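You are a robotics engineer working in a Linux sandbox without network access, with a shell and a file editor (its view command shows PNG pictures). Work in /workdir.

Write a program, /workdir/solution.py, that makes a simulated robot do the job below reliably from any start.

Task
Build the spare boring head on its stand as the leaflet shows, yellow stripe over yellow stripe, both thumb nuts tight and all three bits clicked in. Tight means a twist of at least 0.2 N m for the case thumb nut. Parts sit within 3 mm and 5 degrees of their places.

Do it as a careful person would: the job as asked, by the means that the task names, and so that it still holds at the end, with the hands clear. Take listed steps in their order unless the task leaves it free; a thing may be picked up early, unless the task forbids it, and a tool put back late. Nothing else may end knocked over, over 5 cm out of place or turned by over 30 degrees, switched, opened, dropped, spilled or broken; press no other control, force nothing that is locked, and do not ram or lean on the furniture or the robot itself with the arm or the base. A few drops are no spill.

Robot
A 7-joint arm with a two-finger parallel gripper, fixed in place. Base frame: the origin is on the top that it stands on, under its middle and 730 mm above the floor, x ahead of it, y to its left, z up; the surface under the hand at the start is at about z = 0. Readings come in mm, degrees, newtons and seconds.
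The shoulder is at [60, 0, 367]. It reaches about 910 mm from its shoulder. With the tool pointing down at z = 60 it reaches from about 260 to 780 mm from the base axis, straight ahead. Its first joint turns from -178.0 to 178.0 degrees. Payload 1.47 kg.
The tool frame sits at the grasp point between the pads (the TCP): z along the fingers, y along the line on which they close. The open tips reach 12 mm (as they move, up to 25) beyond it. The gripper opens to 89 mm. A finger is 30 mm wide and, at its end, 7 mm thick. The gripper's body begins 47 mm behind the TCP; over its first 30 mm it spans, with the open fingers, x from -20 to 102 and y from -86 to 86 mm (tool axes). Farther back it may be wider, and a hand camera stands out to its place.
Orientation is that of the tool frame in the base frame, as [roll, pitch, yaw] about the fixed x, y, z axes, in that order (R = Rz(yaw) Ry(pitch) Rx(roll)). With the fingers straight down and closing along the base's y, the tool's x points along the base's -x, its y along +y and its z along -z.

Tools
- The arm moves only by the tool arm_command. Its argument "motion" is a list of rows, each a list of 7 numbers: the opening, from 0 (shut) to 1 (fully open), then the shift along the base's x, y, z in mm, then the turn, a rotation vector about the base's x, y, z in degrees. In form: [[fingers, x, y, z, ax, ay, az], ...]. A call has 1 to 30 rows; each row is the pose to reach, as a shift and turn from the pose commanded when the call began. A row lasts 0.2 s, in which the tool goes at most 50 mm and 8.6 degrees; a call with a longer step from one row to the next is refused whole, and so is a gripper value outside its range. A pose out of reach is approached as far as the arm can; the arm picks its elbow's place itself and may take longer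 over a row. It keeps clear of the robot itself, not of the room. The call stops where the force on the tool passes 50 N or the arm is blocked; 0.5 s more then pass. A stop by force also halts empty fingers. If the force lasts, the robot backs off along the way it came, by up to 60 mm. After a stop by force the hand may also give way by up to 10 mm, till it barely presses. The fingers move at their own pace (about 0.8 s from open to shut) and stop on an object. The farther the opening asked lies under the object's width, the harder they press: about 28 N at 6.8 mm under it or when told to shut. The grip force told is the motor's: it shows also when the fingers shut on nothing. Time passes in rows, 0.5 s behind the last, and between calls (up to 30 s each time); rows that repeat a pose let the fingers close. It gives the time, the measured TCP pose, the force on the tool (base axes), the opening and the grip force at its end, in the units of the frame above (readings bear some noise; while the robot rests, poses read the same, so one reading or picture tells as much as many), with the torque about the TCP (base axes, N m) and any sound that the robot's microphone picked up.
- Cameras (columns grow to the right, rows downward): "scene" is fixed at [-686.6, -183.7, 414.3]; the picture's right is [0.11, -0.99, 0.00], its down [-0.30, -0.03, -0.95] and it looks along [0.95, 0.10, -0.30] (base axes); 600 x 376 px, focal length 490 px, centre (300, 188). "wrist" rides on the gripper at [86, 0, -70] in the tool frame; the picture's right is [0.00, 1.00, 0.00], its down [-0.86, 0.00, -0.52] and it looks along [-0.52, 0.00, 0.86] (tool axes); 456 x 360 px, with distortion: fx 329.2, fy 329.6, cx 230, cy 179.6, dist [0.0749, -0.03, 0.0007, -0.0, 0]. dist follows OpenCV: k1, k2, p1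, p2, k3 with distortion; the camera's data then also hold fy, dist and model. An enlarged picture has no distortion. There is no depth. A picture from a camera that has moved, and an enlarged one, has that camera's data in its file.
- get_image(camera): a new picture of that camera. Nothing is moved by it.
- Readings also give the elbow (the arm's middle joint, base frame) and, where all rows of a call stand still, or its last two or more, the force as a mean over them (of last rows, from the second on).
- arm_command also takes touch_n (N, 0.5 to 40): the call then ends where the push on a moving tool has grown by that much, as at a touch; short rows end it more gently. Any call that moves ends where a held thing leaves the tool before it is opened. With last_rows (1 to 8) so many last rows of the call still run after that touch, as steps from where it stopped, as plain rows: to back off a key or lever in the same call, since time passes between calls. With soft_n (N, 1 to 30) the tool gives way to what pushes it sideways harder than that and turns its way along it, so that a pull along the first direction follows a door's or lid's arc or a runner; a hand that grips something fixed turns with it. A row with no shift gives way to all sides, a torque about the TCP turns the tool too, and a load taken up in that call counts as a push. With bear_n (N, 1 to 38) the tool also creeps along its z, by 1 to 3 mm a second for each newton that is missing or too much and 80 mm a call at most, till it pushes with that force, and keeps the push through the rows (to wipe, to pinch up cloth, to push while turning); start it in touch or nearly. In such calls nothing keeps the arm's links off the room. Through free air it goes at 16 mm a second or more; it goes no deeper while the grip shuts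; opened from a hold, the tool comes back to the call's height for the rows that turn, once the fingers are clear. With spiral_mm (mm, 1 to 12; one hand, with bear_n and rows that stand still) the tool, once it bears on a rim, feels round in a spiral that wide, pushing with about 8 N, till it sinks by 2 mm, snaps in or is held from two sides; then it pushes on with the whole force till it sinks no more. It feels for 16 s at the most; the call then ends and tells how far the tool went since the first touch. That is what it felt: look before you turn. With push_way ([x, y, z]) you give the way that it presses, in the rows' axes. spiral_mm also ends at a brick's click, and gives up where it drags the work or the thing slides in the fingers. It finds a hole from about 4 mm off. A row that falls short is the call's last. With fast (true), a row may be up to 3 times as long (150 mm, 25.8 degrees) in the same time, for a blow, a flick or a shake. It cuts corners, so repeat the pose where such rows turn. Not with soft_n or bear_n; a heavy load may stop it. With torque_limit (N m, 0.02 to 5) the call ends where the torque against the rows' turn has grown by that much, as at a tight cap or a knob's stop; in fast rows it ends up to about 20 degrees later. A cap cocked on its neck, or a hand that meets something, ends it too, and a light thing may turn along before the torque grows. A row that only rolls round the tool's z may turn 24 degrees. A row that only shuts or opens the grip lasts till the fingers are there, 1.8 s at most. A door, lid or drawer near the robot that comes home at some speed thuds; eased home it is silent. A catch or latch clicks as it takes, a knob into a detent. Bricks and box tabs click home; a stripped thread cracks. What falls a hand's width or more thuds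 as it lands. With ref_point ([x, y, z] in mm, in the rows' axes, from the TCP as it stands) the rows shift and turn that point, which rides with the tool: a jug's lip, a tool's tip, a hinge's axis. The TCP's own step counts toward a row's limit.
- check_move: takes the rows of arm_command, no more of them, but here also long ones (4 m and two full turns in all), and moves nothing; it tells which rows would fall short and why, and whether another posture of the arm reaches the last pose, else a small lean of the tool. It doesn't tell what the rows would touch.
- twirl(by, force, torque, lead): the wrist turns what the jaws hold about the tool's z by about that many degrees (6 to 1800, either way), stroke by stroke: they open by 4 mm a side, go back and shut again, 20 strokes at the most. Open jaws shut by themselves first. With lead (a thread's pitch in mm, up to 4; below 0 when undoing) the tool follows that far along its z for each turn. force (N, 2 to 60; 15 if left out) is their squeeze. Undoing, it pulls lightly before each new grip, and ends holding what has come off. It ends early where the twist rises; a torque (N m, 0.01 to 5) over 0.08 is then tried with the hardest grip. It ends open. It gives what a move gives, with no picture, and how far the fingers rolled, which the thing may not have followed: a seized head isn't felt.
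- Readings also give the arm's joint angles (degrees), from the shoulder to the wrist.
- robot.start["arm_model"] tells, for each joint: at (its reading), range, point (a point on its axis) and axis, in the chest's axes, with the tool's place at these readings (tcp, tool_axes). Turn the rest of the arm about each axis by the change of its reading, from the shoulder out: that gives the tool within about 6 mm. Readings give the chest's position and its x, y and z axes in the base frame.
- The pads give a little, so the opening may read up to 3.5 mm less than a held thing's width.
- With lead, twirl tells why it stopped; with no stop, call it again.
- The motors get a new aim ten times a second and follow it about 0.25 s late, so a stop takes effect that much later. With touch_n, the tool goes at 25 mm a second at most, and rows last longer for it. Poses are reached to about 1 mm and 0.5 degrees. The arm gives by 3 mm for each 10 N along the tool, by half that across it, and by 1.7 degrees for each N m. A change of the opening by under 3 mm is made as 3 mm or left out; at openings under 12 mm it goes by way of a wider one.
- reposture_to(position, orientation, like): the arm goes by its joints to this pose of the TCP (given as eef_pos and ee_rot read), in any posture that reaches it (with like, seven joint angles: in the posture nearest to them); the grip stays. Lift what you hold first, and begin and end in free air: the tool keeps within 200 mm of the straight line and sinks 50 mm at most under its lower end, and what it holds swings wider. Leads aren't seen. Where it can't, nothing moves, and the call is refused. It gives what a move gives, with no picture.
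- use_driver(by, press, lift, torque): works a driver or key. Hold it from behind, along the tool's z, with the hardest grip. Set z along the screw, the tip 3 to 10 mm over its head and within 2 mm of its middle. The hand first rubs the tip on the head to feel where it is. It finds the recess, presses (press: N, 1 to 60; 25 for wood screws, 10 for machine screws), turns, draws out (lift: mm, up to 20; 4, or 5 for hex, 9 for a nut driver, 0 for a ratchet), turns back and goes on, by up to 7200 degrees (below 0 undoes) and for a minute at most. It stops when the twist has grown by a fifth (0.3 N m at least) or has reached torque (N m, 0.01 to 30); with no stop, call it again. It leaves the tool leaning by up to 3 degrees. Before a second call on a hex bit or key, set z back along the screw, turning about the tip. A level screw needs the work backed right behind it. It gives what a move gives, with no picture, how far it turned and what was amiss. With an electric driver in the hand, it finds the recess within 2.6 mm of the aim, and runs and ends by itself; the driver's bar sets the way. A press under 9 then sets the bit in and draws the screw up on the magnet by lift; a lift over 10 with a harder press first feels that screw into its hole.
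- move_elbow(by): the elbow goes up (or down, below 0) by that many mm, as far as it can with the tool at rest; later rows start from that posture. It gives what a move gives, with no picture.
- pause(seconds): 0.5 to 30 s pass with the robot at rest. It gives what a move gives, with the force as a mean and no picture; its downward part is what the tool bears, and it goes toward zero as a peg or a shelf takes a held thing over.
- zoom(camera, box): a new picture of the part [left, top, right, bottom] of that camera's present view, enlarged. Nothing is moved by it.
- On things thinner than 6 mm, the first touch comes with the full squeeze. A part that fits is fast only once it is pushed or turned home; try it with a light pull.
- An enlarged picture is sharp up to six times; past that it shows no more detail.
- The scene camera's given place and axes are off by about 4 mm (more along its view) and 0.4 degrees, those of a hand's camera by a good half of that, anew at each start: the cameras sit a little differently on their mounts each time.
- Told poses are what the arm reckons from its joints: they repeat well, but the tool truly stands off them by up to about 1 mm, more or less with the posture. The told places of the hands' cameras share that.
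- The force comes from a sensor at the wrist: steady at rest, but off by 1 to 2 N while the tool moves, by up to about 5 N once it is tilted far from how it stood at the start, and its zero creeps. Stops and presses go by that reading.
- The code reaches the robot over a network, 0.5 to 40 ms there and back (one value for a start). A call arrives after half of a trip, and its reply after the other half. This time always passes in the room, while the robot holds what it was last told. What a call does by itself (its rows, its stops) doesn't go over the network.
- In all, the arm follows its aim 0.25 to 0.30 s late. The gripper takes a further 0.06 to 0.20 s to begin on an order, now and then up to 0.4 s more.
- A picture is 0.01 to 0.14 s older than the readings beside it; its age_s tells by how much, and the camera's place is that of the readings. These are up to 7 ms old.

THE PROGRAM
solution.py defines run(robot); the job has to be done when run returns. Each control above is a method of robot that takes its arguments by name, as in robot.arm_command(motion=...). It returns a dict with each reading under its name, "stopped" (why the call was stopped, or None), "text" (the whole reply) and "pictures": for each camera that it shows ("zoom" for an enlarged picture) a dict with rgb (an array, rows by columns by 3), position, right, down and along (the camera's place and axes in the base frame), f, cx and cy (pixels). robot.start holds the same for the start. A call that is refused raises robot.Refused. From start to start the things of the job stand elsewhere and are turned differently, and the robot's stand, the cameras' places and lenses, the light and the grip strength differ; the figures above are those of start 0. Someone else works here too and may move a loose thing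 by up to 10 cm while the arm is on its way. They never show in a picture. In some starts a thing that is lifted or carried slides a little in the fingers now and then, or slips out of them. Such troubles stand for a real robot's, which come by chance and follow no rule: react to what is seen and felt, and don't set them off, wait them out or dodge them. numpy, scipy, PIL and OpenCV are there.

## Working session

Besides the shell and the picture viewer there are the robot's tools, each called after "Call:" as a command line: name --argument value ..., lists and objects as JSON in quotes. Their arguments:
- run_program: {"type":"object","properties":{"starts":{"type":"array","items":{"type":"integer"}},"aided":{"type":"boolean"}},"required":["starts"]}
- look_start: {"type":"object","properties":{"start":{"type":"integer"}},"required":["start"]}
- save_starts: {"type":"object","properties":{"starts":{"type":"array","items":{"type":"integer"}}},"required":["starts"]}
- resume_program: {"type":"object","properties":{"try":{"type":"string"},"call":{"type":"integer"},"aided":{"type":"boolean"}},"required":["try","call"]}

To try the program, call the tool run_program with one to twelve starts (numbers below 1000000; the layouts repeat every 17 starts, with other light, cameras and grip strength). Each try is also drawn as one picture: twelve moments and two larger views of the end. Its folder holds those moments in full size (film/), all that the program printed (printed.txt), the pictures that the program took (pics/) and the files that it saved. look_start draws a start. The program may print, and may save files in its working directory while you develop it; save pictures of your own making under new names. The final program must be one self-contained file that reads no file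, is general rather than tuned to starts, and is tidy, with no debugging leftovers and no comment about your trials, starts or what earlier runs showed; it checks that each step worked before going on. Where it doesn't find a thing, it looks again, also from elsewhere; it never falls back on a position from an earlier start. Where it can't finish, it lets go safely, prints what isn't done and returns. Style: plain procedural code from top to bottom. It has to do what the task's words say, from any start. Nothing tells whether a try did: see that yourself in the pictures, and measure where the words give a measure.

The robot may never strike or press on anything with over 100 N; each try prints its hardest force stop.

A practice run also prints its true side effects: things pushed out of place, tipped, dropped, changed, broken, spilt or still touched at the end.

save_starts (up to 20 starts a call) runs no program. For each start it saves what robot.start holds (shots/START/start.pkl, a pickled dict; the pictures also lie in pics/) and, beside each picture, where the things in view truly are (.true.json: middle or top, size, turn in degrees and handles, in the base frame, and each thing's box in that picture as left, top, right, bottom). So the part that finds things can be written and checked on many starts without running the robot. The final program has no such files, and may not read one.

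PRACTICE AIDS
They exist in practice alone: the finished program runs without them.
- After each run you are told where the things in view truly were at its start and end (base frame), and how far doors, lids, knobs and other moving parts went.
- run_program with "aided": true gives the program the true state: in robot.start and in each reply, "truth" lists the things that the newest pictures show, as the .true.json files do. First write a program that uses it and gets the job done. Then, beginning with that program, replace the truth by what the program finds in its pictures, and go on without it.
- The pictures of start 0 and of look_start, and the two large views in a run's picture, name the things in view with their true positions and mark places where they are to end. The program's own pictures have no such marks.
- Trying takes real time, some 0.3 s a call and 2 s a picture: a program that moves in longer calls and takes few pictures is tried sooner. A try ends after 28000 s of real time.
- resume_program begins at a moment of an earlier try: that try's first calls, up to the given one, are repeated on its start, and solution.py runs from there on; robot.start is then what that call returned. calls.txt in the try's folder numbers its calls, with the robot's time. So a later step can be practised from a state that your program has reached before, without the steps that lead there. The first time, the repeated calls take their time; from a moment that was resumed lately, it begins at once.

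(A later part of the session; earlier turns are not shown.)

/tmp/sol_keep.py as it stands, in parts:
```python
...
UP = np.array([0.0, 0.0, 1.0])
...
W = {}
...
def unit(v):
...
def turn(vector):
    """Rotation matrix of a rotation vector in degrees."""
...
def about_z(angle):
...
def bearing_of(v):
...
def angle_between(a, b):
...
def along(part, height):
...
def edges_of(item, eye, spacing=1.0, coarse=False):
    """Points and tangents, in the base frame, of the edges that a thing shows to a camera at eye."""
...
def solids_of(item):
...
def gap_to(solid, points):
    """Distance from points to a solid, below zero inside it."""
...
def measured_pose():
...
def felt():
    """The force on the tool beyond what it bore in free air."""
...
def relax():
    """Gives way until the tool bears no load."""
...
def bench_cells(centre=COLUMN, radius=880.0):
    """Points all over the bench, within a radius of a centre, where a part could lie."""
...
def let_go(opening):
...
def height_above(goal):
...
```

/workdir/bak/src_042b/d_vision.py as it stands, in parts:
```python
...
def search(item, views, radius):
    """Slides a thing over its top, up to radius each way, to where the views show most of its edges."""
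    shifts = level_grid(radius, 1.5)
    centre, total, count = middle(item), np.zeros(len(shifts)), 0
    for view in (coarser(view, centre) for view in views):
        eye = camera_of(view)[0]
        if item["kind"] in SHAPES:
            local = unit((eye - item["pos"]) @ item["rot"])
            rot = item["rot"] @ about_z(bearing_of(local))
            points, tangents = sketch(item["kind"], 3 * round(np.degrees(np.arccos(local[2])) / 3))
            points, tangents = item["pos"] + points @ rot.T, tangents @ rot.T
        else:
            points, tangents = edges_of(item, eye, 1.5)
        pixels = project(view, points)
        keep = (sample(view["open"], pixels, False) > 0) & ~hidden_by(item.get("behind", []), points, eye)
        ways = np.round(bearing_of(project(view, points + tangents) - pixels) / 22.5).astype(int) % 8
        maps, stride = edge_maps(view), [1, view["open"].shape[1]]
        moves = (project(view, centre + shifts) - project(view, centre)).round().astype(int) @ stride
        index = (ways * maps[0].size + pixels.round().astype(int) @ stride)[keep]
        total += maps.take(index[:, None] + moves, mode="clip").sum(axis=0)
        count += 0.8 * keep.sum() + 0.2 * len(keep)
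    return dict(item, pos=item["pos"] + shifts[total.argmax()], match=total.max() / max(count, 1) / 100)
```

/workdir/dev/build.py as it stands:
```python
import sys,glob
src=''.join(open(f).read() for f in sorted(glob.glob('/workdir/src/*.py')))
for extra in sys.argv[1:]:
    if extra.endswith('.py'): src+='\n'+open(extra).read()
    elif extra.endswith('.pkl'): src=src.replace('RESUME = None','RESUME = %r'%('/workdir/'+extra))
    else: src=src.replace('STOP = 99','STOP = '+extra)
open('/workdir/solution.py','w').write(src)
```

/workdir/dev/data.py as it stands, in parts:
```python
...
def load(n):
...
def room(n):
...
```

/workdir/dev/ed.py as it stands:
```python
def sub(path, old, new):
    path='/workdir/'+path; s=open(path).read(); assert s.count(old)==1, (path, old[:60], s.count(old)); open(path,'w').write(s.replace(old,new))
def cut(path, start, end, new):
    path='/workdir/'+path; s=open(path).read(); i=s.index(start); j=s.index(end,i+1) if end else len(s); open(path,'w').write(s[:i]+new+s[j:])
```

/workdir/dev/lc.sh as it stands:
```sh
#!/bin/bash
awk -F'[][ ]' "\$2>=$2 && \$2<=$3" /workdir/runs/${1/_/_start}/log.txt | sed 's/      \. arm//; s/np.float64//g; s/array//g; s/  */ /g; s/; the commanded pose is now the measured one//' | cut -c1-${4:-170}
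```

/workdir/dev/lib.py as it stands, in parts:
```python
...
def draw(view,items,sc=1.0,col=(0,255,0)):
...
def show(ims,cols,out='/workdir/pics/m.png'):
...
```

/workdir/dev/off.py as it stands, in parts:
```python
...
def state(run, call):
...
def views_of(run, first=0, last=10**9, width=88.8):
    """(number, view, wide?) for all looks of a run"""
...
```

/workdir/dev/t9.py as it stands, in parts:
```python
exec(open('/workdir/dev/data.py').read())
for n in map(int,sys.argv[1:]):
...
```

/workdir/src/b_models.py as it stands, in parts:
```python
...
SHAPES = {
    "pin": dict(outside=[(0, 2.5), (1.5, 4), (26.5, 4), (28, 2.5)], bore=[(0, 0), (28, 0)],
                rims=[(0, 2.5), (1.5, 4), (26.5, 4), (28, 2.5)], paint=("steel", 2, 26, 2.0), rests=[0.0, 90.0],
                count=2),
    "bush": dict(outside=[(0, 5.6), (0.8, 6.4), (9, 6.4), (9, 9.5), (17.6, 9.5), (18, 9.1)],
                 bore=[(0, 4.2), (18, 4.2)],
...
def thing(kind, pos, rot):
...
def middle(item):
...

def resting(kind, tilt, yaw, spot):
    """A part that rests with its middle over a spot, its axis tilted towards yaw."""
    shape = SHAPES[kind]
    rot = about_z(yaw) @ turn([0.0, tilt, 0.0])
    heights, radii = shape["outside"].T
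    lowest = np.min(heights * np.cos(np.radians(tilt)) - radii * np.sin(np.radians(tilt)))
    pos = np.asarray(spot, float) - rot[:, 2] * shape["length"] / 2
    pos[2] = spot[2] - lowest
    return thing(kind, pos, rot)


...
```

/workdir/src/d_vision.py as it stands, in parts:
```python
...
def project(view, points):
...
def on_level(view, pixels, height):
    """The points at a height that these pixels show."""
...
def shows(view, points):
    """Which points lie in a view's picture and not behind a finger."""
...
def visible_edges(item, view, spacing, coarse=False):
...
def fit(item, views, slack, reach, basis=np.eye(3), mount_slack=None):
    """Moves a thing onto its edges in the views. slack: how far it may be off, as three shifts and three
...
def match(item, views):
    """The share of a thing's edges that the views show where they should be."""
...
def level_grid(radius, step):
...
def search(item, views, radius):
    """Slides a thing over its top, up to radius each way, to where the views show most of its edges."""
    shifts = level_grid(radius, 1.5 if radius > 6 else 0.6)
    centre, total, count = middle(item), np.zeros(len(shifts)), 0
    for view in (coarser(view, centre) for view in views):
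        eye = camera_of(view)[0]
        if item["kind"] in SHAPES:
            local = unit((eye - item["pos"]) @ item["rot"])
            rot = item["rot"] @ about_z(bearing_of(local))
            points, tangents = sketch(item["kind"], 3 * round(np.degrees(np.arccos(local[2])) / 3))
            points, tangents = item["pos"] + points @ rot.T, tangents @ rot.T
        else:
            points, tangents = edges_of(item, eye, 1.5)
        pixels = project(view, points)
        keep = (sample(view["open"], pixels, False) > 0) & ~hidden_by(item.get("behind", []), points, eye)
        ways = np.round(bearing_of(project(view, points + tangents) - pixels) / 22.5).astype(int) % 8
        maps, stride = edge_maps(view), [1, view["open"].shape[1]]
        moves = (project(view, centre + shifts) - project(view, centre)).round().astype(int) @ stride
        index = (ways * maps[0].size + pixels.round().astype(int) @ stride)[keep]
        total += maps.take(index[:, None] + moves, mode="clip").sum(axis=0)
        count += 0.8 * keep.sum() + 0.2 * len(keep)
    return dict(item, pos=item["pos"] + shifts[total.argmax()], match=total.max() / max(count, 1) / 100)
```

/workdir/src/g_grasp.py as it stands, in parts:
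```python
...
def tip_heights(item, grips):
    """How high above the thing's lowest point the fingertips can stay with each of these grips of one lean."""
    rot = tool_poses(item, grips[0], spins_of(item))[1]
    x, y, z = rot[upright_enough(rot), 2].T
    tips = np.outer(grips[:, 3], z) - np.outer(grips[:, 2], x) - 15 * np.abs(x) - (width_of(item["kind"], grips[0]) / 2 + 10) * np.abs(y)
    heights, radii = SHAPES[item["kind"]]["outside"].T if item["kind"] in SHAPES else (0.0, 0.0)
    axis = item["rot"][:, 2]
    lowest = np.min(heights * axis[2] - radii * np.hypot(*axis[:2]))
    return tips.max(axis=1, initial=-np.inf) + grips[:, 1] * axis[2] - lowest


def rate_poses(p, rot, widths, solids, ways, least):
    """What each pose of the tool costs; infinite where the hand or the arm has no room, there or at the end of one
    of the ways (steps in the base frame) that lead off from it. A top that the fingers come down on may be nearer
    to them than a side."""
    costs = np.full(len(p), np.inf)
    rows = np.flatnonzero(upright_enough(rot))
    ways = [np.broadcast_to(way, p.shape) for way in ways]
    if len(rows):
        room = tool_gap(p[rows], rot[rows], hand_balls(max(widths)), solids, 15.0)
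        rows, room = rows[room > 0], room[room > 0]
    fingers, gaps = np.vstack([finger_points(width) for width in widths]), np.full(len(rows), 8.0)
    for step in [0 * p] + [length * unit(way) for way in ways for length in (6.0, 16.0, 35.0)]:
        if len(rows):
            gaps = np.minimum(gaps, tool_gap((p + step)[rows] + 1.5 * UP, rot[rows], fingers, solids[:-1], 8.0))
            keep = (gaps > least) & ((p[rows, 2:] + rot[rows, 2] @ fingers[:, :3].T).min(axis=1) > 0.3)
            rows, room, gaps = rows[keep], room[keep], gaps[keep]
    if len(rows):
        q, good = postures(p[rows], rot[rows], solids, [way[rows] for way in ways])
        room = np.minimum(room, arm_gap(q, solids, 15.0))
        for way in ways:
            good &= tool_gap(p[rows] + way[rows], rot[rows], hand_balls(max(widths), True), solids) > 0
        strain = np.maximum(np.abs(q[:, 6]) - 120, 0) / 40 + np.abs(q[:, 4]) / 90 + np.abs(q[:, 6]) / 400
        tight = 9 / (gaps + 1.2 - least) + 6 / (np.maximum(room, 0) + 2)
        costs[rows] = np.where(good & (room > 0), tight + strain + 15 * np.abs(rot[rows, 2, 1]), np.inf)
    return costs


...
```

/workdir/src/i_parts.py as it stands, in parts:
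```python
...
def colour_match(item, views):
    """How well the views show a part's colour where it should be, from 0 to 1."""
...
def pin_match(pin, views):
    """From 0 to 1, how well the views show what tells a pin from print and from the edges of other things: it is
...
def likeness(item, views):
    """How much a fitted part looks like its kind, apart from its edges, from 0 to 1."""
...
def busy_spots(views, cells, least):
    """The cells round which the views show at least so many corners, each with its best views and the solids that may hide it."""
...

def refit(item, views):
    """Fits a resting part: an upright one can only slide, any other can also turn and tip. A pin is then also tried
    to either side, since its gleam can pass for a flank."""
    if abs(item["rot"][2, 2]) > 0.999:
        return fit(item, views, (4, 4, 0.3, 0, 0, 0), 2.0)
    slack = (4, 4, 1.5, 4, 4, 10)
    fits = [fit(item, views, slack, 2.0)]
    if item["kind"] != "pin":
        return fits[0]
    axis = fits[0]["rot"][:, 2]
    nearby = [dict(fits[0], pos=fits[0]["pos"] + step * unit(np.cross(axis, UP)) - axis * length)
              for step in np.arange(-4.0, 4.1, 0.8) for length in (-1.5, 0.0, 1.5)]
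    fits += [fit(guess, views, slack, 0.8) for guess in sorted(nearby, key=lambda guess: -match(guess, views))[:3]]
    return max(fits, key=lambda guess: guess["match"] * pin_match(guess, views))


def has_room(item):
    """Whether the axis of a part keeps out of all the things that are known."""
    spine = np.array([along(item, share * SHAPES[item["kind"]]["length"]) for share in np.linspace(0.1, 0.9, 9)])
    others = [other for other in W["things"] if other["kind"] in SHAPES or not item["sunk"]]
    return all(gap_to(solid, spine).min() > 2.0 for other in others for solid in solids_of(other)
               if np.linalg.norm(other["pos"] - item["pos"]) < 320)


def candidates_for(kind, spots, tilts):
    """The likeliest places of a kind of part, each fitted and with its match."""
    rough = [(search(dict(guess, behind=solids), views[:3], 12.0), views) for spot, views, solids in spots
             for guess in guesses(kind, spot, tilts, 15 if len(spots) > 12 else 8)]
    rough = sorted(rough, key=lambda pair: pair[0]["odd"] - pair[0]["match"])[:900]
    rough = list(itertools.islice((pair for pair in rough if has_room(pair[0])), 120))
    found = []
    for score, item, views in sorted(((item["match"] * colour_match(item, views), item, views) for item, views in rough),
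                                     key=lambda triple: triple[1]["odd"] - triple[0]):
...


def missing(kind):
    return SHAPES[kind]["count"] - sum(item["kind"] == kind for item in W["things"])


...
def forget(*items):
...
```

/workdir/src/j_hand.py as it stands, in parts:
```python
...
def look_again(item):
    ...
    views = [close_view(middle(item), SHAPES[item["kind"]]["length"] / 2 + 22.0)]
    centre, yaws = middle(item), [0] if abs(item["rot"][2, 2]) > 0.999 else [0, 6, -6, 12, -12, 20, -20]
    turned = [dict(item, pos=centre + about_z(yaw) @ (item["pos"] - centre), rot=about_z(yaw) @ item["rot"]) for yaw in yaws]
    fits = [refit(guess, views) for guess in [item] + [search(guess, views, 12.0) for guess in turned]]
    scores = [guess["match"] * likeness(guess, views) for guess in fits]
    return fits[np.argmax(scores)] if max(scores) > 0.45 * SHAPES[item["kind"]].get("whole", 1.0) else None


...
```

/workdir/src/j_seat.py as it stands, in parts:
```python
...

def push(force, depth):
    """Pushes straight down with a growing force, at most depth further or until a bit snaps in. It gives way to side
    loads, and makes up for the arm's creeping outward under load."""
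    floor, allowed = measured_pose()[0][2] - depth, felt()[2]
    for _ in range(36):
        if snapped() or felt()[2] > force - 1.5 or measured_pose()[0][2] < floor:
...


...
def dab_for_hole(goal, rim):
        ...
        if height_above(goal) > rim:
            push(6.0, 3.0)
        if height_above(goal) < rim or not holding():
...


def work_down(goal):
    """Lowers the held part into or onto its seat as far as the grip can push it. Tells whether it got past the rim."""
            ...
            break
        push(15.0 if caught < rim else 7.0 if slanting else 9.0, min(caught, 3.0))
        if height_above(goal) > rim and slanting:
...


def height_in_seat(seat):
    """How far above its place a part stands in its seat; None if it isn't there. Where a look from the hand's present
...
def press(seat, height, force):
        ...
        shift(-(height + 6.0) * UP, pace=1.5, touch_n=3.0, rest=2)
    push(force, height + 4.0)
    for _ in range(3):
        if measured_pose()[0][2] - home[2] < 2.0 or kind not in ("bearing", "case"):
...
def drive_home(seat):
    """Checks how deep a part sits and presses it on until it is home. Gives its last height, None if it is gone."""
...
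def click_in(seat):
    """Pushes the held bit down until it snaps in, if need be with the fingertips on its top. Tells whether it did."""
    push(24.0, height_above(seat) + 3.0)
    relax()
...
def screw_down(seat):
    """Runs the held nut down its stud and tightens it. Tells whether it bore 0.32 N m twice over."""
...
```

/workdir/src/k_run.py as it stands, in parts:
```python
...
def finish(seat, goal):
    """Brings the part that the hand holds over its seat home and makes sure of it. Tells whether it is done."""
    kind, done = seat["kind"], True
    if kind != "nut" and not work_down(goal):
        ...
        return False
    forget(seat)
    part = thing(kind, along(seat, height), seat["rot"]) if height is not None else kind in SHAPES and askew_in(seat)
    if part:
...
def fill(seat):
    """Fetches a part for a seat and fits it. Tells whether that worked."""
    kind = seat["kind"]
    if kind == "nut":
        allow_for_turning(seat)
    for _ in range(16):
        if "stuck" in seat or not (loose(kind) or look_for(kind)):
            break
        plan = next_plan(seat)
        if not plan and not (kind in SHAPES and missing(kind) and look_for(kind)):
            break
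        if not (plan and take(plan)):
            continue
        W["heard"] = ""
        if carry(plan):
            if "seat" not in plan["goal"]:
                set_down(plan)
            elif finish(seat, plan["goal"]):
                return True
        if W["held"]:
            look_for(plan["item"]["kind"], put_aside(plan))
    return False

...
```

```bash
cd /workdir && python3 - <<'E'
exec(open('dev/ed.py').read())
sub('src/d_vision.py','level_grid(radius, 1.5 if radius > 6 else 0.6)','level_grid(radius, 1.5)')
sub('src/b_models.py','''def resting(kind, tilt, yaw, spot):
    """A part that rests with its middle over a spot, its axis tilted towards yaw."""
    shape = SHAPES[kind]
    rot = about_z(yaw) @ turn([0.0, tilt, 0.0])
    heights, radii = shape["outside"].T
    lowest = np.min(heights * np.cos(np.radians(tilt)) - radii * np.sin(np.radians(tilt)))
    pos = np.asarray(spot, float) - rot[:, 2] * shape["length"] / 2
    pos[2] = spot[2] - lowest
    return thing(kind, pos, rot)
''','''def underside(item):
    """The height of a thing's lowest point."""
    heights, radii = SHAPES[item["kind"]]["outside"].T if item["kind"] in SHAPES else (0.0, 0.0)
    axis = item["rot"][:, 2]
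    return item["pos"][2] + np.min(heights * axis[2] - radii * np.hypot(*axis[:2]))


def resting(kind, tilt, yaw, spot):
    """A part that rests with its middle over a spot, its axis tilted towards yaw."""
    rot = about_z(yaw) @ turn([0.0, tilt, 0.0])
    item = thing(kind, spot - rot[:, 2] * SHAPES[kind]["length"] / 2, rot)
    item["pos"][2] += spot[2] - underside(item)
    return item
''')
cut('src/g_grasp.py','''    heights, radii = SHAPES[item["kind"]]["outside"].T if item["kind"] in SHAPES else (0.0, 0.0)''','''def rate_poses''','''    return tips.max(axis=1, initial=-np.inf) + item["pos"][2] + grips[:, 1] * item["rot"][2, 2] - underside(item)


''')
cut('src/i_parts.py','def refit(item, views):','def has_room','''NUDGES = np.vstack([np.diag([9.0, 7.0, 1.7, 2.0]), np.diag([18.0, 14.0, 3.4, 0.0])[:3]])


def refit(item, views, rounds=0):
    """Fits a resting part: an upright one can only slide, any other can also turn and tip. As a gleam or a shadow can
    pass for an edge, that is tried anew for some rounds from poses near the best: tipped, turned or shifted."""
    if abs(item["rot"][2, 2]) > 0.999:
        return fit(item, views, (4, 4, 0.3, 0, 0, 0), 2.0)
    slack = (4, 4, 1.5, 4, 4, 10)
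    best = fit(item, views, slack, 2.0)
    for _ in range(rounds):
        tilt, yaw = angle_between(best["rot"][:, 2], UP), bearing_of(best["rot"][:, 2])
        spot = np.r_[middle(best)[:2], underside(item)]
        poses = [resting(item["kind"], tilt + tip, yaw + twist, spot + about_z(yaw) @ [ahead, aside, 0.0])
                 for tip, twist, aside, ahead in [*NUDGES, *-NUDGES]]
        other = max((fit({**item, **pose}, views, slack, 1.2) for pose in poses), key=lambda guess: guess["match"])
        if other["match"] < best["match"] + 0.03:
            break
        best = other
    return best


''')
cut('src/i_parts.py','''    found = []
    for score, item, views in sorted(((item["match"] * colour_match''','def missing(kind)','''    rough = sorted(((item["match"] * colour_match(item, views), item, views) for item, views in rough),
                   key=lambda triple: triple[1]["odd"] - triple[0])
    found = []
    for score, item, views in rough:
        near = [np.linalg.norm(middle(item) - middle(other)) < 12 for other in found]
        if score > 0.14 and sum(near) < 4 and len(found) < (20 if kind == "pin" else 8) + 4 * missing(kind):
            item = refit(item, views, 3 * (len(found) < 6))
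            score = (item["match"] + 1.3 * search(item, views, 1.5)["match"]) / 2 / SHAPES[kind].get("whole", 1.0)
            let_downs = sum(np.linalg.norm(middle(item) - spot) < 15 for spot in W["tried in vain"])
            found.append(dict(item, match=score * likeness(item, views) - item["odd"] - 0.07 * min(let_downs, 2)))
    return found


''')
cut('src/j_hand.py','''    centre, yaws = middle(item), [0] if''','''    scores = [guess["match"] * likeness''','''    fits = [refit(guess, views, 3) for guess in (item, search(item, views, 12.0))]
''')
E
cat > dev/t15.py <<'E'
exec(open('/workdir/dev/off.py').read())
state('043_start12',234); W['tried in vain']=[]
def test(run,a,b,spot,stages=([90.],[22.,45.,66.]),kind='pin'):
    views=[v for k,v,w in views_of(run,a,b)]; t0=time.time()
    cells=bench_cells(np.array(spot),33.); sp=busy_spots(views,cells,-1)
    for tl in stages:
        c=sorted(candidates_for(kind,sp,tl),key=lambda i:-i['match'])
        for f in c[:2]: print('  ',middle(f),round(angle_between(f['rot'][:,2],UP)),round(f['match'],2),[round(match(f,[v]),2) for v in views],round(search(f,views,1.5)['match'],2),round(colour_match(f,views),2),round(pin_match(f,views),2),has_room(f))
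    print(len(views),time.time()-t0)
if __name__=='__main__':
  test('043_start12',555,557,[480,-56,4.]); test('043_start12',221,224,[229,509,4.])
  for a,b in ((264,273),(293,295),(299,302)):
    test('043_start12',a,b,[255,484,60.])
  for k,v,w in views_of('043_start12',255,310): print(k,v['place'].round(),(v['place']+v['axes'][2]*230).round())
E
python3 dev/t15.py
```

```text
   [480.78 -52.95   4.87] 91 0.56 [0.68, 0.72] 0.35 1.0 1.0 True
   [480.78 -52.95   4.86] 91 0.56 [0.67, 0.72] 0.35 1.0 1.0 True
   [480.78 -52.95   4.88] 89 0.52 [0.67, 0.72] 0.35 1.0 1.0 True
   [479.81 -52.67   9.59] 65 0.21 [0.36, 0.62] 0.3 1.0 0.61 True
2 5.400150537490845
   [230.66 503.32  13.35] 90 0.33 [0.54, 0.44] 0.4 1.0 0.82 True
   [230.66 503.25  13.24] 89 0.33 [0.54, 0.45] 0.4 1.0 0.81 True
   [211.46 509.21   9.55] 64 0.56 [0.75, 0.8] 0.36 1.0 1.0 True
   [223.01 519.53  14.04] 22 0.32 [0.43, 0.52] 0.32 1.0 0.86 True
2 6.976006507873535
2 0.02601480484008789
   [276.49 476.48  60.  ] 90 0.47 [0.75, 0.0] 0.27 1.0 1.0 True
   [276.52 476.5   60.  ] 90 0.46 [0.72, 0.0] 0.28 1.0 1.0 True
   [251.62 484.4   67.7 ] 46 0.57 [0.96, 0.0] 0.33 1.0 1.0 True
   [258.62 484.09  67.62] 45 0.55 [0.89, 0.0] 0.34 1.0 1.0 True
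2 6.820674657821655
2 0.024284839630126953
255 [179. 562. 211.] [283. 502.  15.]
258 [324. 664. 174.] [282. 503.  14.]
264 [210. 623. 172.] [211. 503. -25.]
273 [480.   0. 132.] [362.  -1. -66.]
285 [248. 601. 167.] [225. 484. -30.]
293 [260. 624. 202.] [230. 510.   5.]
295 [ 86. 592. 164.] [230. 509.   5.]
299 [234. 656. 148.] [267. 448.  56.]
302 [346. 627. 227.] [262. 484.  68.]
304 [178. 568. 265.] [262. 484.  68.]
307 [123. 345. 396.] [192. 441. 199.]
```

```bash
cd /workdir && cat > dev/t17.py <<'E'
src=open('/workdir/dev/t15.py').read(); exec(src[:src.index("if __name__")])
test('043_start12',302,304,[262,484,68.])
views=[v for k,v,w in views_of('043_start12',302,304)]
sp=busy_spots(views,bench_cells(np.array([262,484,68.]),33.),-1)
c=sorted(candidates_for('pin',sp,[22.,45.,66.])+candidates_for('pin',sp,[90.]),key=lambda i:-i['match'])
show([draw(v,c[:1],1.5) for v in views],2)
for k,v,w in views_of('043_start12',258,300): print(k,(v['place']+unit(on_level(v,np.array([228.,180]),10)-v['place'])*230).round())
E
python3 dev/t17.py
```

```text
   [237.48 513.71  12.91] 93 0.3 [0.55, 0.31] 0.36 1.0 0.82 True
   [236.73 514.07  12.81] 90 0.21 [0.52, 0.26] 0.3 1.0 0.7 True
   [233.29 507.75  22.77] 25 0.29 [0.33, 0.69] 0.31 1.0 0.91 True
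   [237.33 510.5   23.63] 22 0.2 [0.32, 0.58] 0.31 1.0 0.75 True
2 7.020160436630249
258 [281. 503.  15.]
264 [211. 515. -32.]
273 [324.   0. -38.]
285 [224. 488. -32.]
293 [229. 510.   5.]
295 [229. 508.   6.]
299 [266. 449.  53.]
```

View /workdir/pics/m.png

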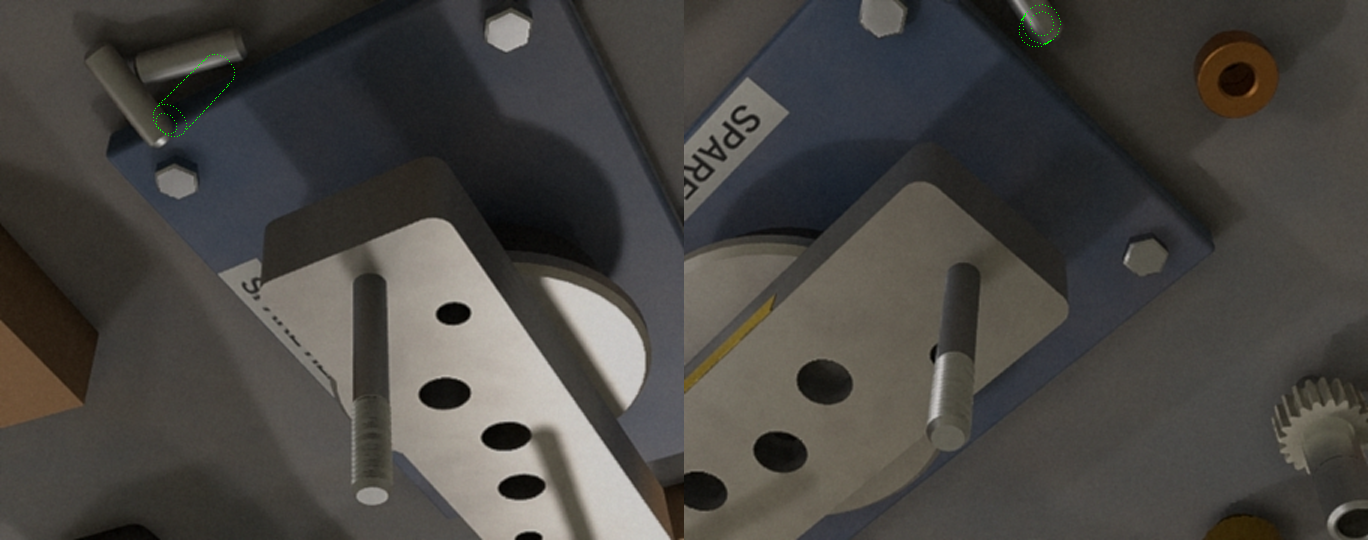

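```bash
cd /workdir && python3 - <<'E'
exec(open('dev/ed.py').read())
sub('src/i_parts.py','''            let_downs = sum(np.linalg.norm(middle(item) - spot) < 15 for spot in W["tried in vain"])
            found.append(dict(item, match=score * likeness(item, views) - item["odd"] - 0.07 * min(let_downs, 2)))
''','''            shown = np.mean([len(visible_edges(item, view, 1.0)[0]) / len(edges_of(item, view["place"])[0]) for view in views])
            let_downs = sum(np.linalg.norm(middle(item) - spot) < 15 for spot in W["tried in vain"])
            score *= likeness(item, views) * min(shown / 0.6, 1.0)
            found.append(dict(item, match=score - item["odd"] - 0.07 * min(let_downs, 2)))
''')
E
dev/lc.sh 043_6 968 1040 125 | grep -v -E "^\[[0-9]+ [0-9]+s\] \[.* F \[ ?-?[0-9.]+ -?[0-9.]+ -?[01]\." | cut -c1-135 | head -60; dev/lc.sh 043_6 618 628 120;  dev/lc.sh 043_6 652 678 120
```

```text
[969 1315s] take True
[970 1315s] . rep [279.2, 69.9, 179.8] F [-0.2 -0.2 -0.6] Mz 0.06 w 35.2 q [ 31 -16 10 162 -29 57 -34] dq 0
[971 1316s] . rep [389.8, -121.9, 253.5] F [-0.4 -0.2 -0.6] Mz -0.04 w 35.2 q [ -27 14 -1 114 11 91 -166] dq 1
[972 1320s] . rep [389.3, -121.3, 203.1] F [-0.6 0.1 -0.9] Mz -0.03 w 35.2 q [ -27 19 0 116 11 84 -168] dq 1
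[973 1321s] hold True 0.65 1 fit-nom [-0. 0. -0.3] 0.1 NOM true-est [-0.5 -1.6 1.4] tilt 4 vs 0.1 NOW true-est [-0.5 -1.6 1.4
[975 1322s] {'touch_n': 5.0} [389.4, -121.2, 176.3] F [ 0.3 -0.1 0.3] Mz -0.06 w 35.2
[975 1324s] carry True
[976 1324s] {'touch_n': 4.0} [389.9, -121.6, 170.5] F [-0.2 -0.1 1. ] Mz -0.07 w 35.2 touch
[977 1325s] [389.4, -121.4, 170.5] F [-0.1 0.1 5.9] Mz -0.07 w 35.2
[980 1328s] {'touch_n': 3.0} [391.6, -121.8, 170.9] F [-0.1 -0.1 1. ] Mz -0.07 w 35.2 touch
[981 1330s] [391.2, -121.6, 170.9] F [ 0.7 -0.4 3.4] Mz -0.08 w 35.2
[982 1331s] [391.5, -121.8, 170.9] F [-0.2 0.4 6.6] Mz -0.04 w 35.2
[985 1334s] {'touch_n': 3.0} [390.4, -120.2, 170.4] F [-0.1 0. 1.3] Mz -0.08 w 35.2 touch
[986 1336s] [390.4, -120.0, 170.4] F [-0.3 -0.7 3.4] Mz -0.05 w 35.2
[987 1337s] [390.2, -120.0, 170.4] F [-0.1 -0.5 5.9] Mz -0.08 w 35.2
[990 1340s] {'touch_n': 3.0} [388.6, -119.8, 170.4] F [0.3 0.1 1. ] Mz -0.07 w 35.2 touch
[991 1342s] [388.6, -119.7, 170.4] F [0.1 0. 5.9] Mz -0.08 w 35.2
[994 1344s] {'touch_n': 3.0} [387.5, -121.1, 170.6] F [-0.1 -0.1 0.9] Mz -0.07 w 35.2 touch
[995 1346s] [387.0, -121.5, 170.6] F [0.5 0.4 3.8] Mz -0.04 w 35.2
[996 1347s] [387.5, -121.1, 170.6] F [-0.1 -0.1 5.9] Mz -0.05 w 35.2
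[999 1350s] {'touch_n': 3.0} [388.7, -123.4, 170.7] F [-0.1 -0.1 1.4] Mz -0.06 w 35.2 touch
[1000 1352s] [388.3, -123.2, 170.6] F [ 0.9 -0.1 3.4] Mz -0.03 w 35.2
[1001 1353s] [388.3, -123.4, 170.6] F [0.3 0.8 6.4] Mz -0.06 w 35.2
[1004 1356s] {'touch_n': 3.0} [390.0, -123.4, 170.5] F [-0.2 0. 0.3] Mz -0.08 w 35.2 touch
[1005 1358s] [390.1, -123.1, 170.5] F [-0.4 -0.7 3.5] Mz -0.06 w 35.2
[1006 1359s] [390.0, -123.4, 170.5] F [-0.1 0.5 6.1] Mz -0.06 w 35.2
[1009 1362s] {'touch_n': 3.0} [392.7, -121.5, 170.8] F [-0.2 0.2 1.1] Mz -0.05 w 35.2 touch
[1010 1364s] [392.9, -121.6, 170.8] F [-0.2 0.2 3.7] Mz -0.05 w 35.2
[1011 1365s] [392.6, -121.5, 170.8] F [-0.1 -0.1 6. ] Mz -0.05 w 35.2
[1014 1368s] {'touch_n': 3.0} [392.4, -119.4, 170.7] F [-0.3 0. 1.3] Mz -0.07 w 35.2 touch
[1015 1370s] [392.2, -119.3, 170.8] F [ 0.1 -0.3 3.5] Mz -0.08 w 35.2
[1016 1371s] [392.7, -119.6, 170.7] F [-0.7 0. 6.6] Mz -0.09 w 35.2
[1019 1374s] {'touch_n': 3.0} [391.6, -118.3, 170.5] F [-0.2 0.3 1. ] Mz -0.04 w 35.2 touch
[1020 1375s] [390.5, -117.9, 170.5] F [-0.3 -0.2 3.2] Mz -0.06 w 35.2
[1021 1377s] [390.7, -118.0, 170.5] F [-0.5 -0.2 6.2] Mz -0.08 w 35.2
[1024 1380s] {'touch_n': 3.0} [389.0, -117.5, 165.6] F [-0.2 0.1 0. ] Mz -0.06 w 35.2
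[1025 1382s] {'touch_n': 4.0} [388.9, -117.7, 163.0] F [ 0.2 -0.4 -0.1] Mz -0.06 w 35.2 touch
[1027 1385s] [388.3, -117.3, 159.2] F [-0. -0.6 2.2] Mz -0.05 w 35.2
[1029 1387s] {'touch_n': 4.0} [388.2, -117.6, 159.0] F [-0. -0.9 0. ] Mz -0.06 w 34.7 touch
[1030 1388s] [387.9, -117.9, 157.9] F [ 2. -1.6 2.4] Mz -0.05 w 34.7
[1031 1389s] [387.2, -118.1, 155.4] F [ 1.2 -0.6 2.8] Mz -0.06 w 34.7
[1032 1392s] work_down True
[1034 1393s] [387.8, -118.8, 152.5] F [ 2.4 -2.3 2.7] Mz -0.07 w 34.7 heard: snap
[1038 1399s] click_in True
[1039 1399s] height 3.1 0.46 SEAT true-est [-0.6 -0.3 0. ] tilt 0 vs 0.0
[1039 1399s] plan ('cup bit', ([ 381.6, -113.7, 123.1]), 0, ([ 0. , 49.5, 0. , 6. ]), True, (3.1))
[618 779s] {'touch_n': 4.0} [369.2, -93.2, 131.5] F [-0.1 -0.1 1. ] Mz 0.02 w 20.7 touch
[619 780s] [369.2, -93.3, 131.5] F [-0.1 1.2 4.7] Mz 0.02 w 20.7
[620 781s] [369.4, -93.3, 131.4] F [-1.6 0.7 11.6] Mz 0.03 w 20.7
[621 782s] [369.2, -93.3, 130.9] F [-2.2 1.1 12.9] Mz 0.03 w 20.7
[622 783s] [369.2, -93.2, 130.8] F [-2.5 -1. 13.8] Mz 0.03 w 20.7
[623 784s] {'bear_n': 14.0} [368.6, -93.2, 126.6] F [ 0. -0.3 12.9] Mz -0.02 w 20.5
[623 791s] wobbled to 98.3
[624 791s] [368.7, -93.2, 126.6] F [ 0.7 -0.7 4.3] Mz 0.01 w 20.5
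[625 792s] [368.3, -93.2, 126.7] F [ 0.7 -0.1 0.2] Mz 0.02 w 20.5
[625 793s] work_down True
[626 793s] [368.3, -93.2, 126.6] F [ 0.3 -0.4 0. ] Mz 0.02 w 26.5
[627 795s] [368.3, -93.4, 171.3] F [ 0.4 -0.3 -0.1] Mz 0.01 w 26.5
[628 796s] height 24.1 0.95 SEAT true-est [ 12.2 -20.5 -1. ] tilt 0 vs 0.0
[652 825s] [368.2, -92.8, 111.9] F [-1.7 -0.2 33.3] Mz 0.03 w 17.7
[653 826s] [367.1, -92.6, 111.8] F [ 0.9 -0.5 6.4] Mz 0.01 w 18.9
[654 828s] [367.2, -92.4, 111.9] F [-0.1 -0.5 4.6] Mz 0.02 w 18.9
[655 829s] [367.0, -92.3, 112.2] F [0.1 0.3 0.9] Mz 0.02 w 18.9
[656 830s] [367.0, -92.3, 162.5] F [-0.1 0.4 -0.2] Mz 0.02 w 18.9
[656 832s] press None
[657 832s] height 1.7 0.68 SEAT true-est [-0.8 -0.5 -1. ] tilt 1 vs 0.0
[658 832s] [367.1, -92.3, 162.4] F [-0.5 0.3 0. ] Mz 0.02 w 16.1
[659 833s] . rep [369.1, -92.6, 164.6] F [-0.2 0.3 -0.1] Mz 0.02 w 16.1 q [-15 -10 -2 159 -1 31 44] dq 2
[660 834s] {'touch_n': 4.0} [369.3, -92.5, 132.8] F [ 0.1 0.2 -0.3] Mz 0.02 w 16.1 touch
[661 837s] [367.6, -91.8, 130.2] F [-0.2 0. 0.2] Mz 0.02 w 16.1
[662 838s] [367.3, -91.7, 128.3] F [0.1 0.1 0.1] Mz 0.02 w 16.1
[663 839s] [367.3, -91.8, 125.9] F [ 0. -0.2 0. ] Mz 0.02 w 16.1
[664 840s] {'bear_n': 24.0} [366.8, -90.0, 112.4] F [-0.2 0.5 2.1] Mz 0.03 w 14.7 stopped in row 17: the force on the to
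[664 844s] wobbled to [366.8, -90.0, 112.4]
[665 844s] [366.9, -90.0, 112.3] F [-1.2 -0.6 7.5] Mz 0.03 w 14.7
[666 846s] [366.8, -90.0, 112.2] F [-1.4 0.8 12.4] Mz 0.02 w 14.7
[667 847s] [366.7, -89.9, 112.1] F [-1.8 -0.3 16.5] Mz 0.04 w 14.7
[668 848s] [366.8, -89.9, 112.0] F [-3.3 0.3 22.1] Mz 0.03 w 14.7
[669 849s] [366.7, -89.9, 112.0] F [-2.4 0. 25.4] Mz 0.03 w 14.7
[670 850s] [366.7, -89.8, 111.9] F [-3.8 1.6 33. ] Mz 0.0 w 15.2
[671 851s] [366.6, -89.8, 111.9] F [-4.1 0.5 37.3] Mz 0.01 w 15.2
[672 852s] [366.3, -89.6, 111.8] F [-4.3 -0.6 41.9] Mz 0.03 w 15.6
[673 854s] [366.0, -89.7, 111.7] F [-4. 0.3 43.6] Mz 0.03 w 15.6
[674 855s] [365.7, -89.9, 112.2] F [ 2.1 0.2 10.1] Mz 0.04 w 14.7
[675 856s] [365.6, -89.9, 112.3] F [ 1.5 -0.1 4.2] Mz 0.04 w 14.7
[676 857s] [365.6, -90.0, 112.4] F [1.4 0.8 2.5] Mz 0.04 w 14.7
[677 858s] [365.7, -89.9, 112.4] F [0.4 0.5 0.4] Mz 0.04 w 14.7
[678 860s] [366.0, -89.3, 163.1] F [-0.2 -0.3 -0.5] Mz 0.04 w 14.7
[678 861s] press None
```

```bash
cd /workdir && python3 - <<'E'
exec(open('dev/ed.py').read())
sub('src/j_seat.py','''    push(force, height + 4.0)
    for _ in range(3):''','''    push(force, home[2] - 4.0)
    for _ in range(3):''')
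sub('src/j_seat.py','''        push(force, height + 4.0)
''','''        push(force, home[2] - 4.0)
''')
sub('src/j_seat.py','''def push(force, depth):
    """Pushes straight down with a growing force, at most depth further or until a bit snaps in. It gives way to side
    loads, and makes up for the arm's creeping outward under load."""
    floor, allowed = measured_pose()[0][2] - depth, felt()[2]
''','''def tool_height():
    return W["now"]["eef_pos"][2]


def push(force, floor):
    """Pushes straight down with a growing force, at most till the TCP is down at floor or a bit snaps in. It gives way
    to side loads, and makes up for the arm's creeping outward under load."""
    allowed = felt()[2]
''')
sub('src/j_seat.py','push(6.0, 3.0)','push(6.0, tool_height() - 3.0)')
sub('src/j_seat.py','9.0, min(caught, 3.0))','9.0, tool_height() - min(caught, 3.0))')
sub('src/j_seat.py','push(24.0, height_above(seat) + 3.0)','push(24.0, tool_height() - height_above(seat) - 3.0)')
s=open('src/j_seat.py').read().replace('measured_pose()[0][2]','tool_height()'); open('src/j_seat.py','w').write(s)
cut('src/k_run.py','''    kind, done = seat["kind"], True''','''    forget(seat)
    part =''','''    kind = seat["kind"]
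    if kind != "nut" and not work_down(goal):
        return False
    W["things"].append(seat)
    if kind in ("drill", "cup bit"):
        if click_in(seat):
            return True
        height = height_in_seat(seat)
    elif kind == "nut":
        tight, height = screw_down(seat), height_in_seat(seat)
        if height is not None and height < 8.0:
            seat["stuck"] = not tight or height > 3.0
            return not seat["stuck"]
    else:
        relax()
        let_go(W["held width"] + 5.5)
        height = drive_home(seat)
        if height is not None and height < 2.4:
            return True
''')
sub('src/k_run.py','if "stuck" in seat or','if seat.get("stuck") or')
E
sed -n '/^def finish/,/^def fill/p' src/k_run.py; (python3 dev/t9.py 0 1 2 4 5 6 9 12 > /tmp/a.txt &  python3 dev/t9.py 3 7 8 10 11 13 14 15 16 > /tmp/b.txt; wait); cat /tmp/a.txt /tmp/b.txt | cut -c1-200
```

```text
def finish(seat, goal):
    """Brings the part that the hand holds over its seat home and makes sure of it. Tells whether it is done."""
    kind = seat["kind"]
    if kind != "nut" and not work_down(goal):
        return False
    W["things"].append(seat)
    if kind in ("drill", "cup bit"):
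        if click_in(seat):
            return True
        height = height_in_seat(seat)
    elif kind == "nut":
        tight, height = screw_down(seat), height_in_seat(seat)
        if height is not None and height < 8.0:
            seat["stuck"] = not tight or height > 3.0
            return not seat["stuck"]
    else:
        relax()
        let_go(W["held width"] + 5.5)
        height = drive_home(seat)
        if height is not None and height < 2.4:
            return True
    forget(seat)
    part = thing(kind, along(seat, height), seat["rot"]) if height is not None else kind in SHAPES and askew_in(seat)
    if part:
        W["things"].append(dict(part, sure=True, sunk=True, troubles=-9))
    else:
        look_for(kind, along(seat, seat["travel"]))
    return False


def fill(seat):
0 246 51 s [('pin', 0.47), ('dri', 0.56), ('bea', 0.57)] [('FALSE', 'bearing', [349.0, -169.0, 6.0], 180, 0.57)] [('MISS', 'bearing', [348.0, -170.0, 6.0], 0)] []
1 343 41 s [('pin', 0.49), ('dri', 0.49), ('cup', 0.52)] [('FALSE', 'bearing', [483.0, -185.0, 6.0], 180, 0.53), ('FALSE', 'bearing', [381.0, -177.0, 6.0], 180, 0.52)] [('MISS', 'bearing', [483.0, -18
2 203 27 s [('pin', 0.46), ('bea', 0.51), ('pin', 0.52)] [] [] []
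4 232 25 s [('sid', 0.63), ('cup', 0.65), ('dri', 0.67)] [] [] []
5 267 44 s [('bus', 0.55), ('cup', 0.62), ('sid', 0.63)] [] [] []
6 400 31 s [('pin', 0.53), ('dri', 0.57), ('bea', 0.59)] [('FALSE', 'drill', [195.0, 13.0, 34.0], 0, 0.62)] [] []
9 393 90 s [('sid', 0.56), ('bea', 0.57), ('sid', 0.58)] [] [] []
12 332 53 s [('pin', 0.43), ('pin', 0.47), ('dri', 0.56)] [('FALSE', 'pin', [230.0, 505.0, 6.0], 89, 0.43)] [('MISS', 'pin', [211.0, 511.0, 9.0], 64)] []
3 382 35 s [('sid', 0.6), ('dri', 0.64), ('dri', 0.66)] [] [] []
7 425 34 s [('sid', 0.61), ('sid', 0.61), ('pin', 0.62)] [] [] []
8 341 30 s [('cup', 0.59), ('sid', 0.61), ('dri', 0.61)] [('FALSE', 'drill', [333.0, -51.0, 34.0], 0, 0.61)] [] []
10 305 60 s [('cup', 0.56), ('bea', 0.57), ('pin', 0.57)] [] [('MISS', 'bush', [476.0, -317.0, 19.0], 0)] [[161.0, -517.0, 9.0]]
11 182 22 s [('cup', 0.62), ('sid', 0.67), ('sid', 0.67)] [] [] []
13 374 47 s [('sid', 0.62), ('cup', 0.63), ('pin', 0.64)] [] [] []
14 268 26 s [('bea', 0.56), ('bea', 0.56), ('cup', 0.57)] [] [] []
15 439 39 s [('dri', 0.64), ('bea', 0.65), ('sid', 0.65)] [] [] []
16 398 34 s [('bea', 0.53), ('sid', 0.56), ('cup', 0.56)] [('FALSE', 'bearing', [370.0, 170.0, 6.0], 180, 0.59), ('FALSE', 'bearing', [369.0, 330.0, 6.0], 180, 0.53)] [('MISS', 'bearing', [368.0, 329.
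```

```bash
cd /workdir && cat > dev/t17.py <<'E'
exec(open('/workdir/dev/data.py').read())
sv,truth=room(10); W['things']=pickle.load(open('/tmp/things10.pkl','rb')); st=W['things'][0]
print((np.array([476,-317,19])-st['pos'])@st['rot'])
cells=bench_cells(np.array([476,-317,0.]),50.); sp=busy_spots(sv,cells,.045); print([(s[0].round().tolist(),len(s[1])) for s in sp])
for tl in ([0.,180.],[22.,45.,66.]):
  c=sorted(candidates_for('bush',sp,tl),key=lambda i:-i['match'])
  for f in c[:3]: print(middle(f),round(angle_between(f['rot'][:,2],UP)),round(f['match'],2),has_room(f))
t=resting('bush',0,0,np.array([476,-317,10.])); t['behind']=solids_of(st)[:3]; ims=[]
print(has_room(dict(t,sunk=False)),[ (o['kind'],min(gap_to(s,middle(t)) for s in solids_of(o)).round(1)) for o in W['things'] if np.linalg.norm(o['pos']-t['pos'])<110])
for v in sv:
    if shows(v,middle(t))[0]:
        f=refit(t,[v]); print(round(f['match'],2),middle(f),round(len(visible_edges(f, v, 1.0)[0]) / len(edges_of(f, v["place"])[0]),2),round(colour_match(f,[v]),2))
        u=(project(v,middle(f))*3).astype(int); im=np.pad(draw(v,[f],3),((150,150),(150,150),(0,0))); ims.append(im[u[1]:u[1]+300,u[0]:u[0]+300])
show(ims,4)
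E
python3 dev/t17.py
```

```text
[ 75.81 -60.13  19.  ]
[([454.0, -317.0, 14.0], 4), ([476.0, -317.0, 14.0], 4), ([498.0, -317.0, 14.0], 4), ([432.0, -295.0, 14.0], 4), ([454.0, -295.0, 14.0], 4), ([476.0, -295.0, 14.0], 4), ([498.0, -295.0, 14.0], 4), ([476.0, -273.0, 14.0], 2), ([498.0, -273.0, 14.0], 4)]
[ 476.27 -315.56   18.62] 1 0.68 False
[ 476.28 -315.57   18.62] 1 0.68 False
[ 476.3  -315.59   18.62] 1 0.68 False
False [('stand', np.float64(9.0)), ('bush', np.float64(85.1)), ('bearing', np.float64(89.3)), ('pin', np.float64(100.7))]
0.71 [ 478.27 -315.77   19.02] 0.5 1.0
0.72 [ 476.16 -315.63   18.99] 1.0 1.0
0.8 [ 476.45 -315.9    19.  ] 1.01 1.0
0.8 [ 476.54 -315.76   19.  ] 1.0 1.0
0.84 [ 476.14 -315.75   19.  ] 0.53 1.0
0.84 [ 476.17 -315.53   18.98] 1.0 1.0
0.82 [ 476.33 -315.2    19.  ] 0.48 1.0
0.78 [ 476.36 -315.67   18.98] 0.99 1.0
0.75 [ 476.02 -313.33   18.97] 0.81 1.0
0.26 [ 476.14 -317.     19.  ] 0.12 0.75
```

View /workdir/pics/m.png

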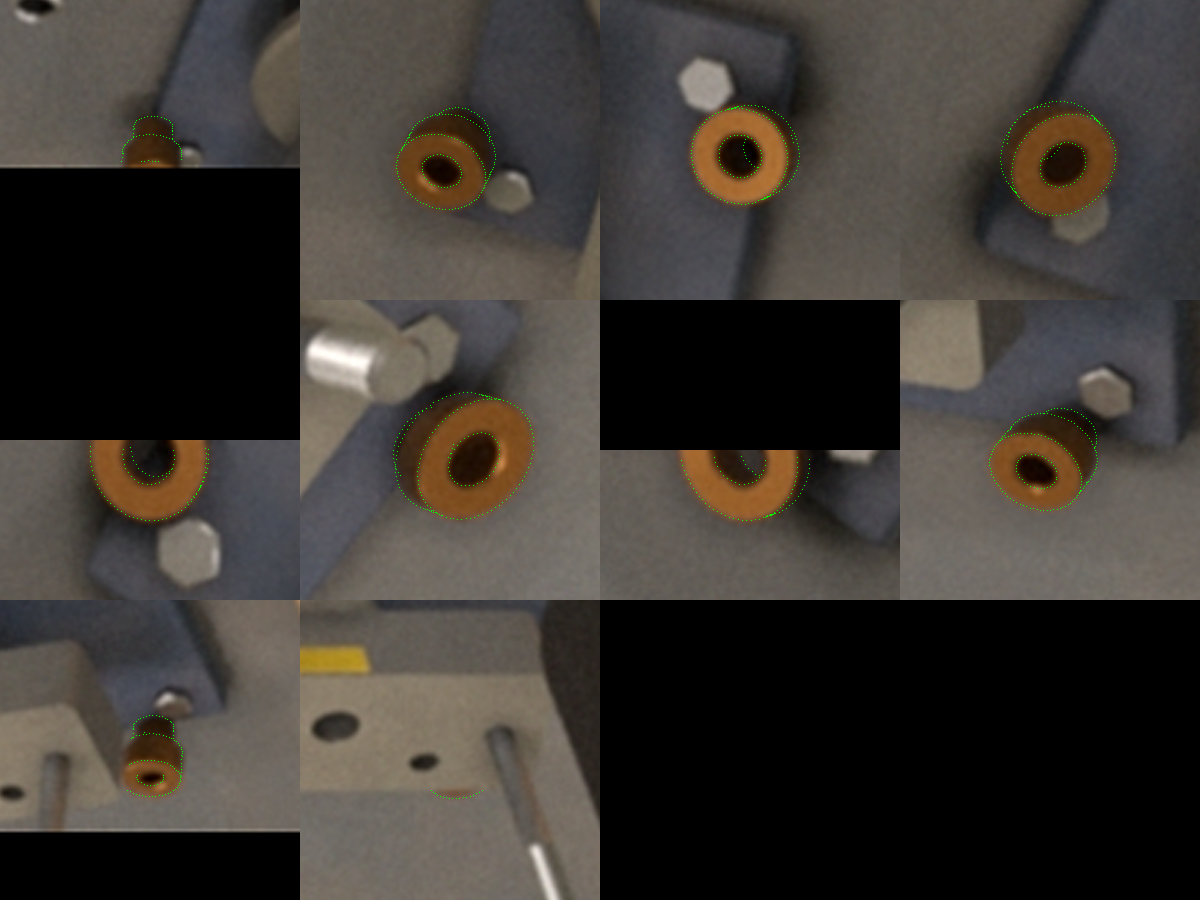

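```bash
cd /workdir && python3 - <<'E'
exec(open('dev/ed.py').read())
sub('src/i_parts.py','''[along(item, share * SHAPES[item["kind"]]["length"]) for share in np.linspace(0.1, 0.9, 9)]''','''[along(item, height) for height in np.linspace(4.0, SHAPES[item["kind"]]["length"] - 4.0, 9)]''')
E
python3 dev/t9.py 10 | cut -c1-200; python3 dev/build.py dev/w.py; rm -rf bak/src_045; cp -r src bak/src_045
```

```text
10 305 28 s [('cup', 0.56), ('bea', 0.57), ('pin', 0.57)] [] [] []
```

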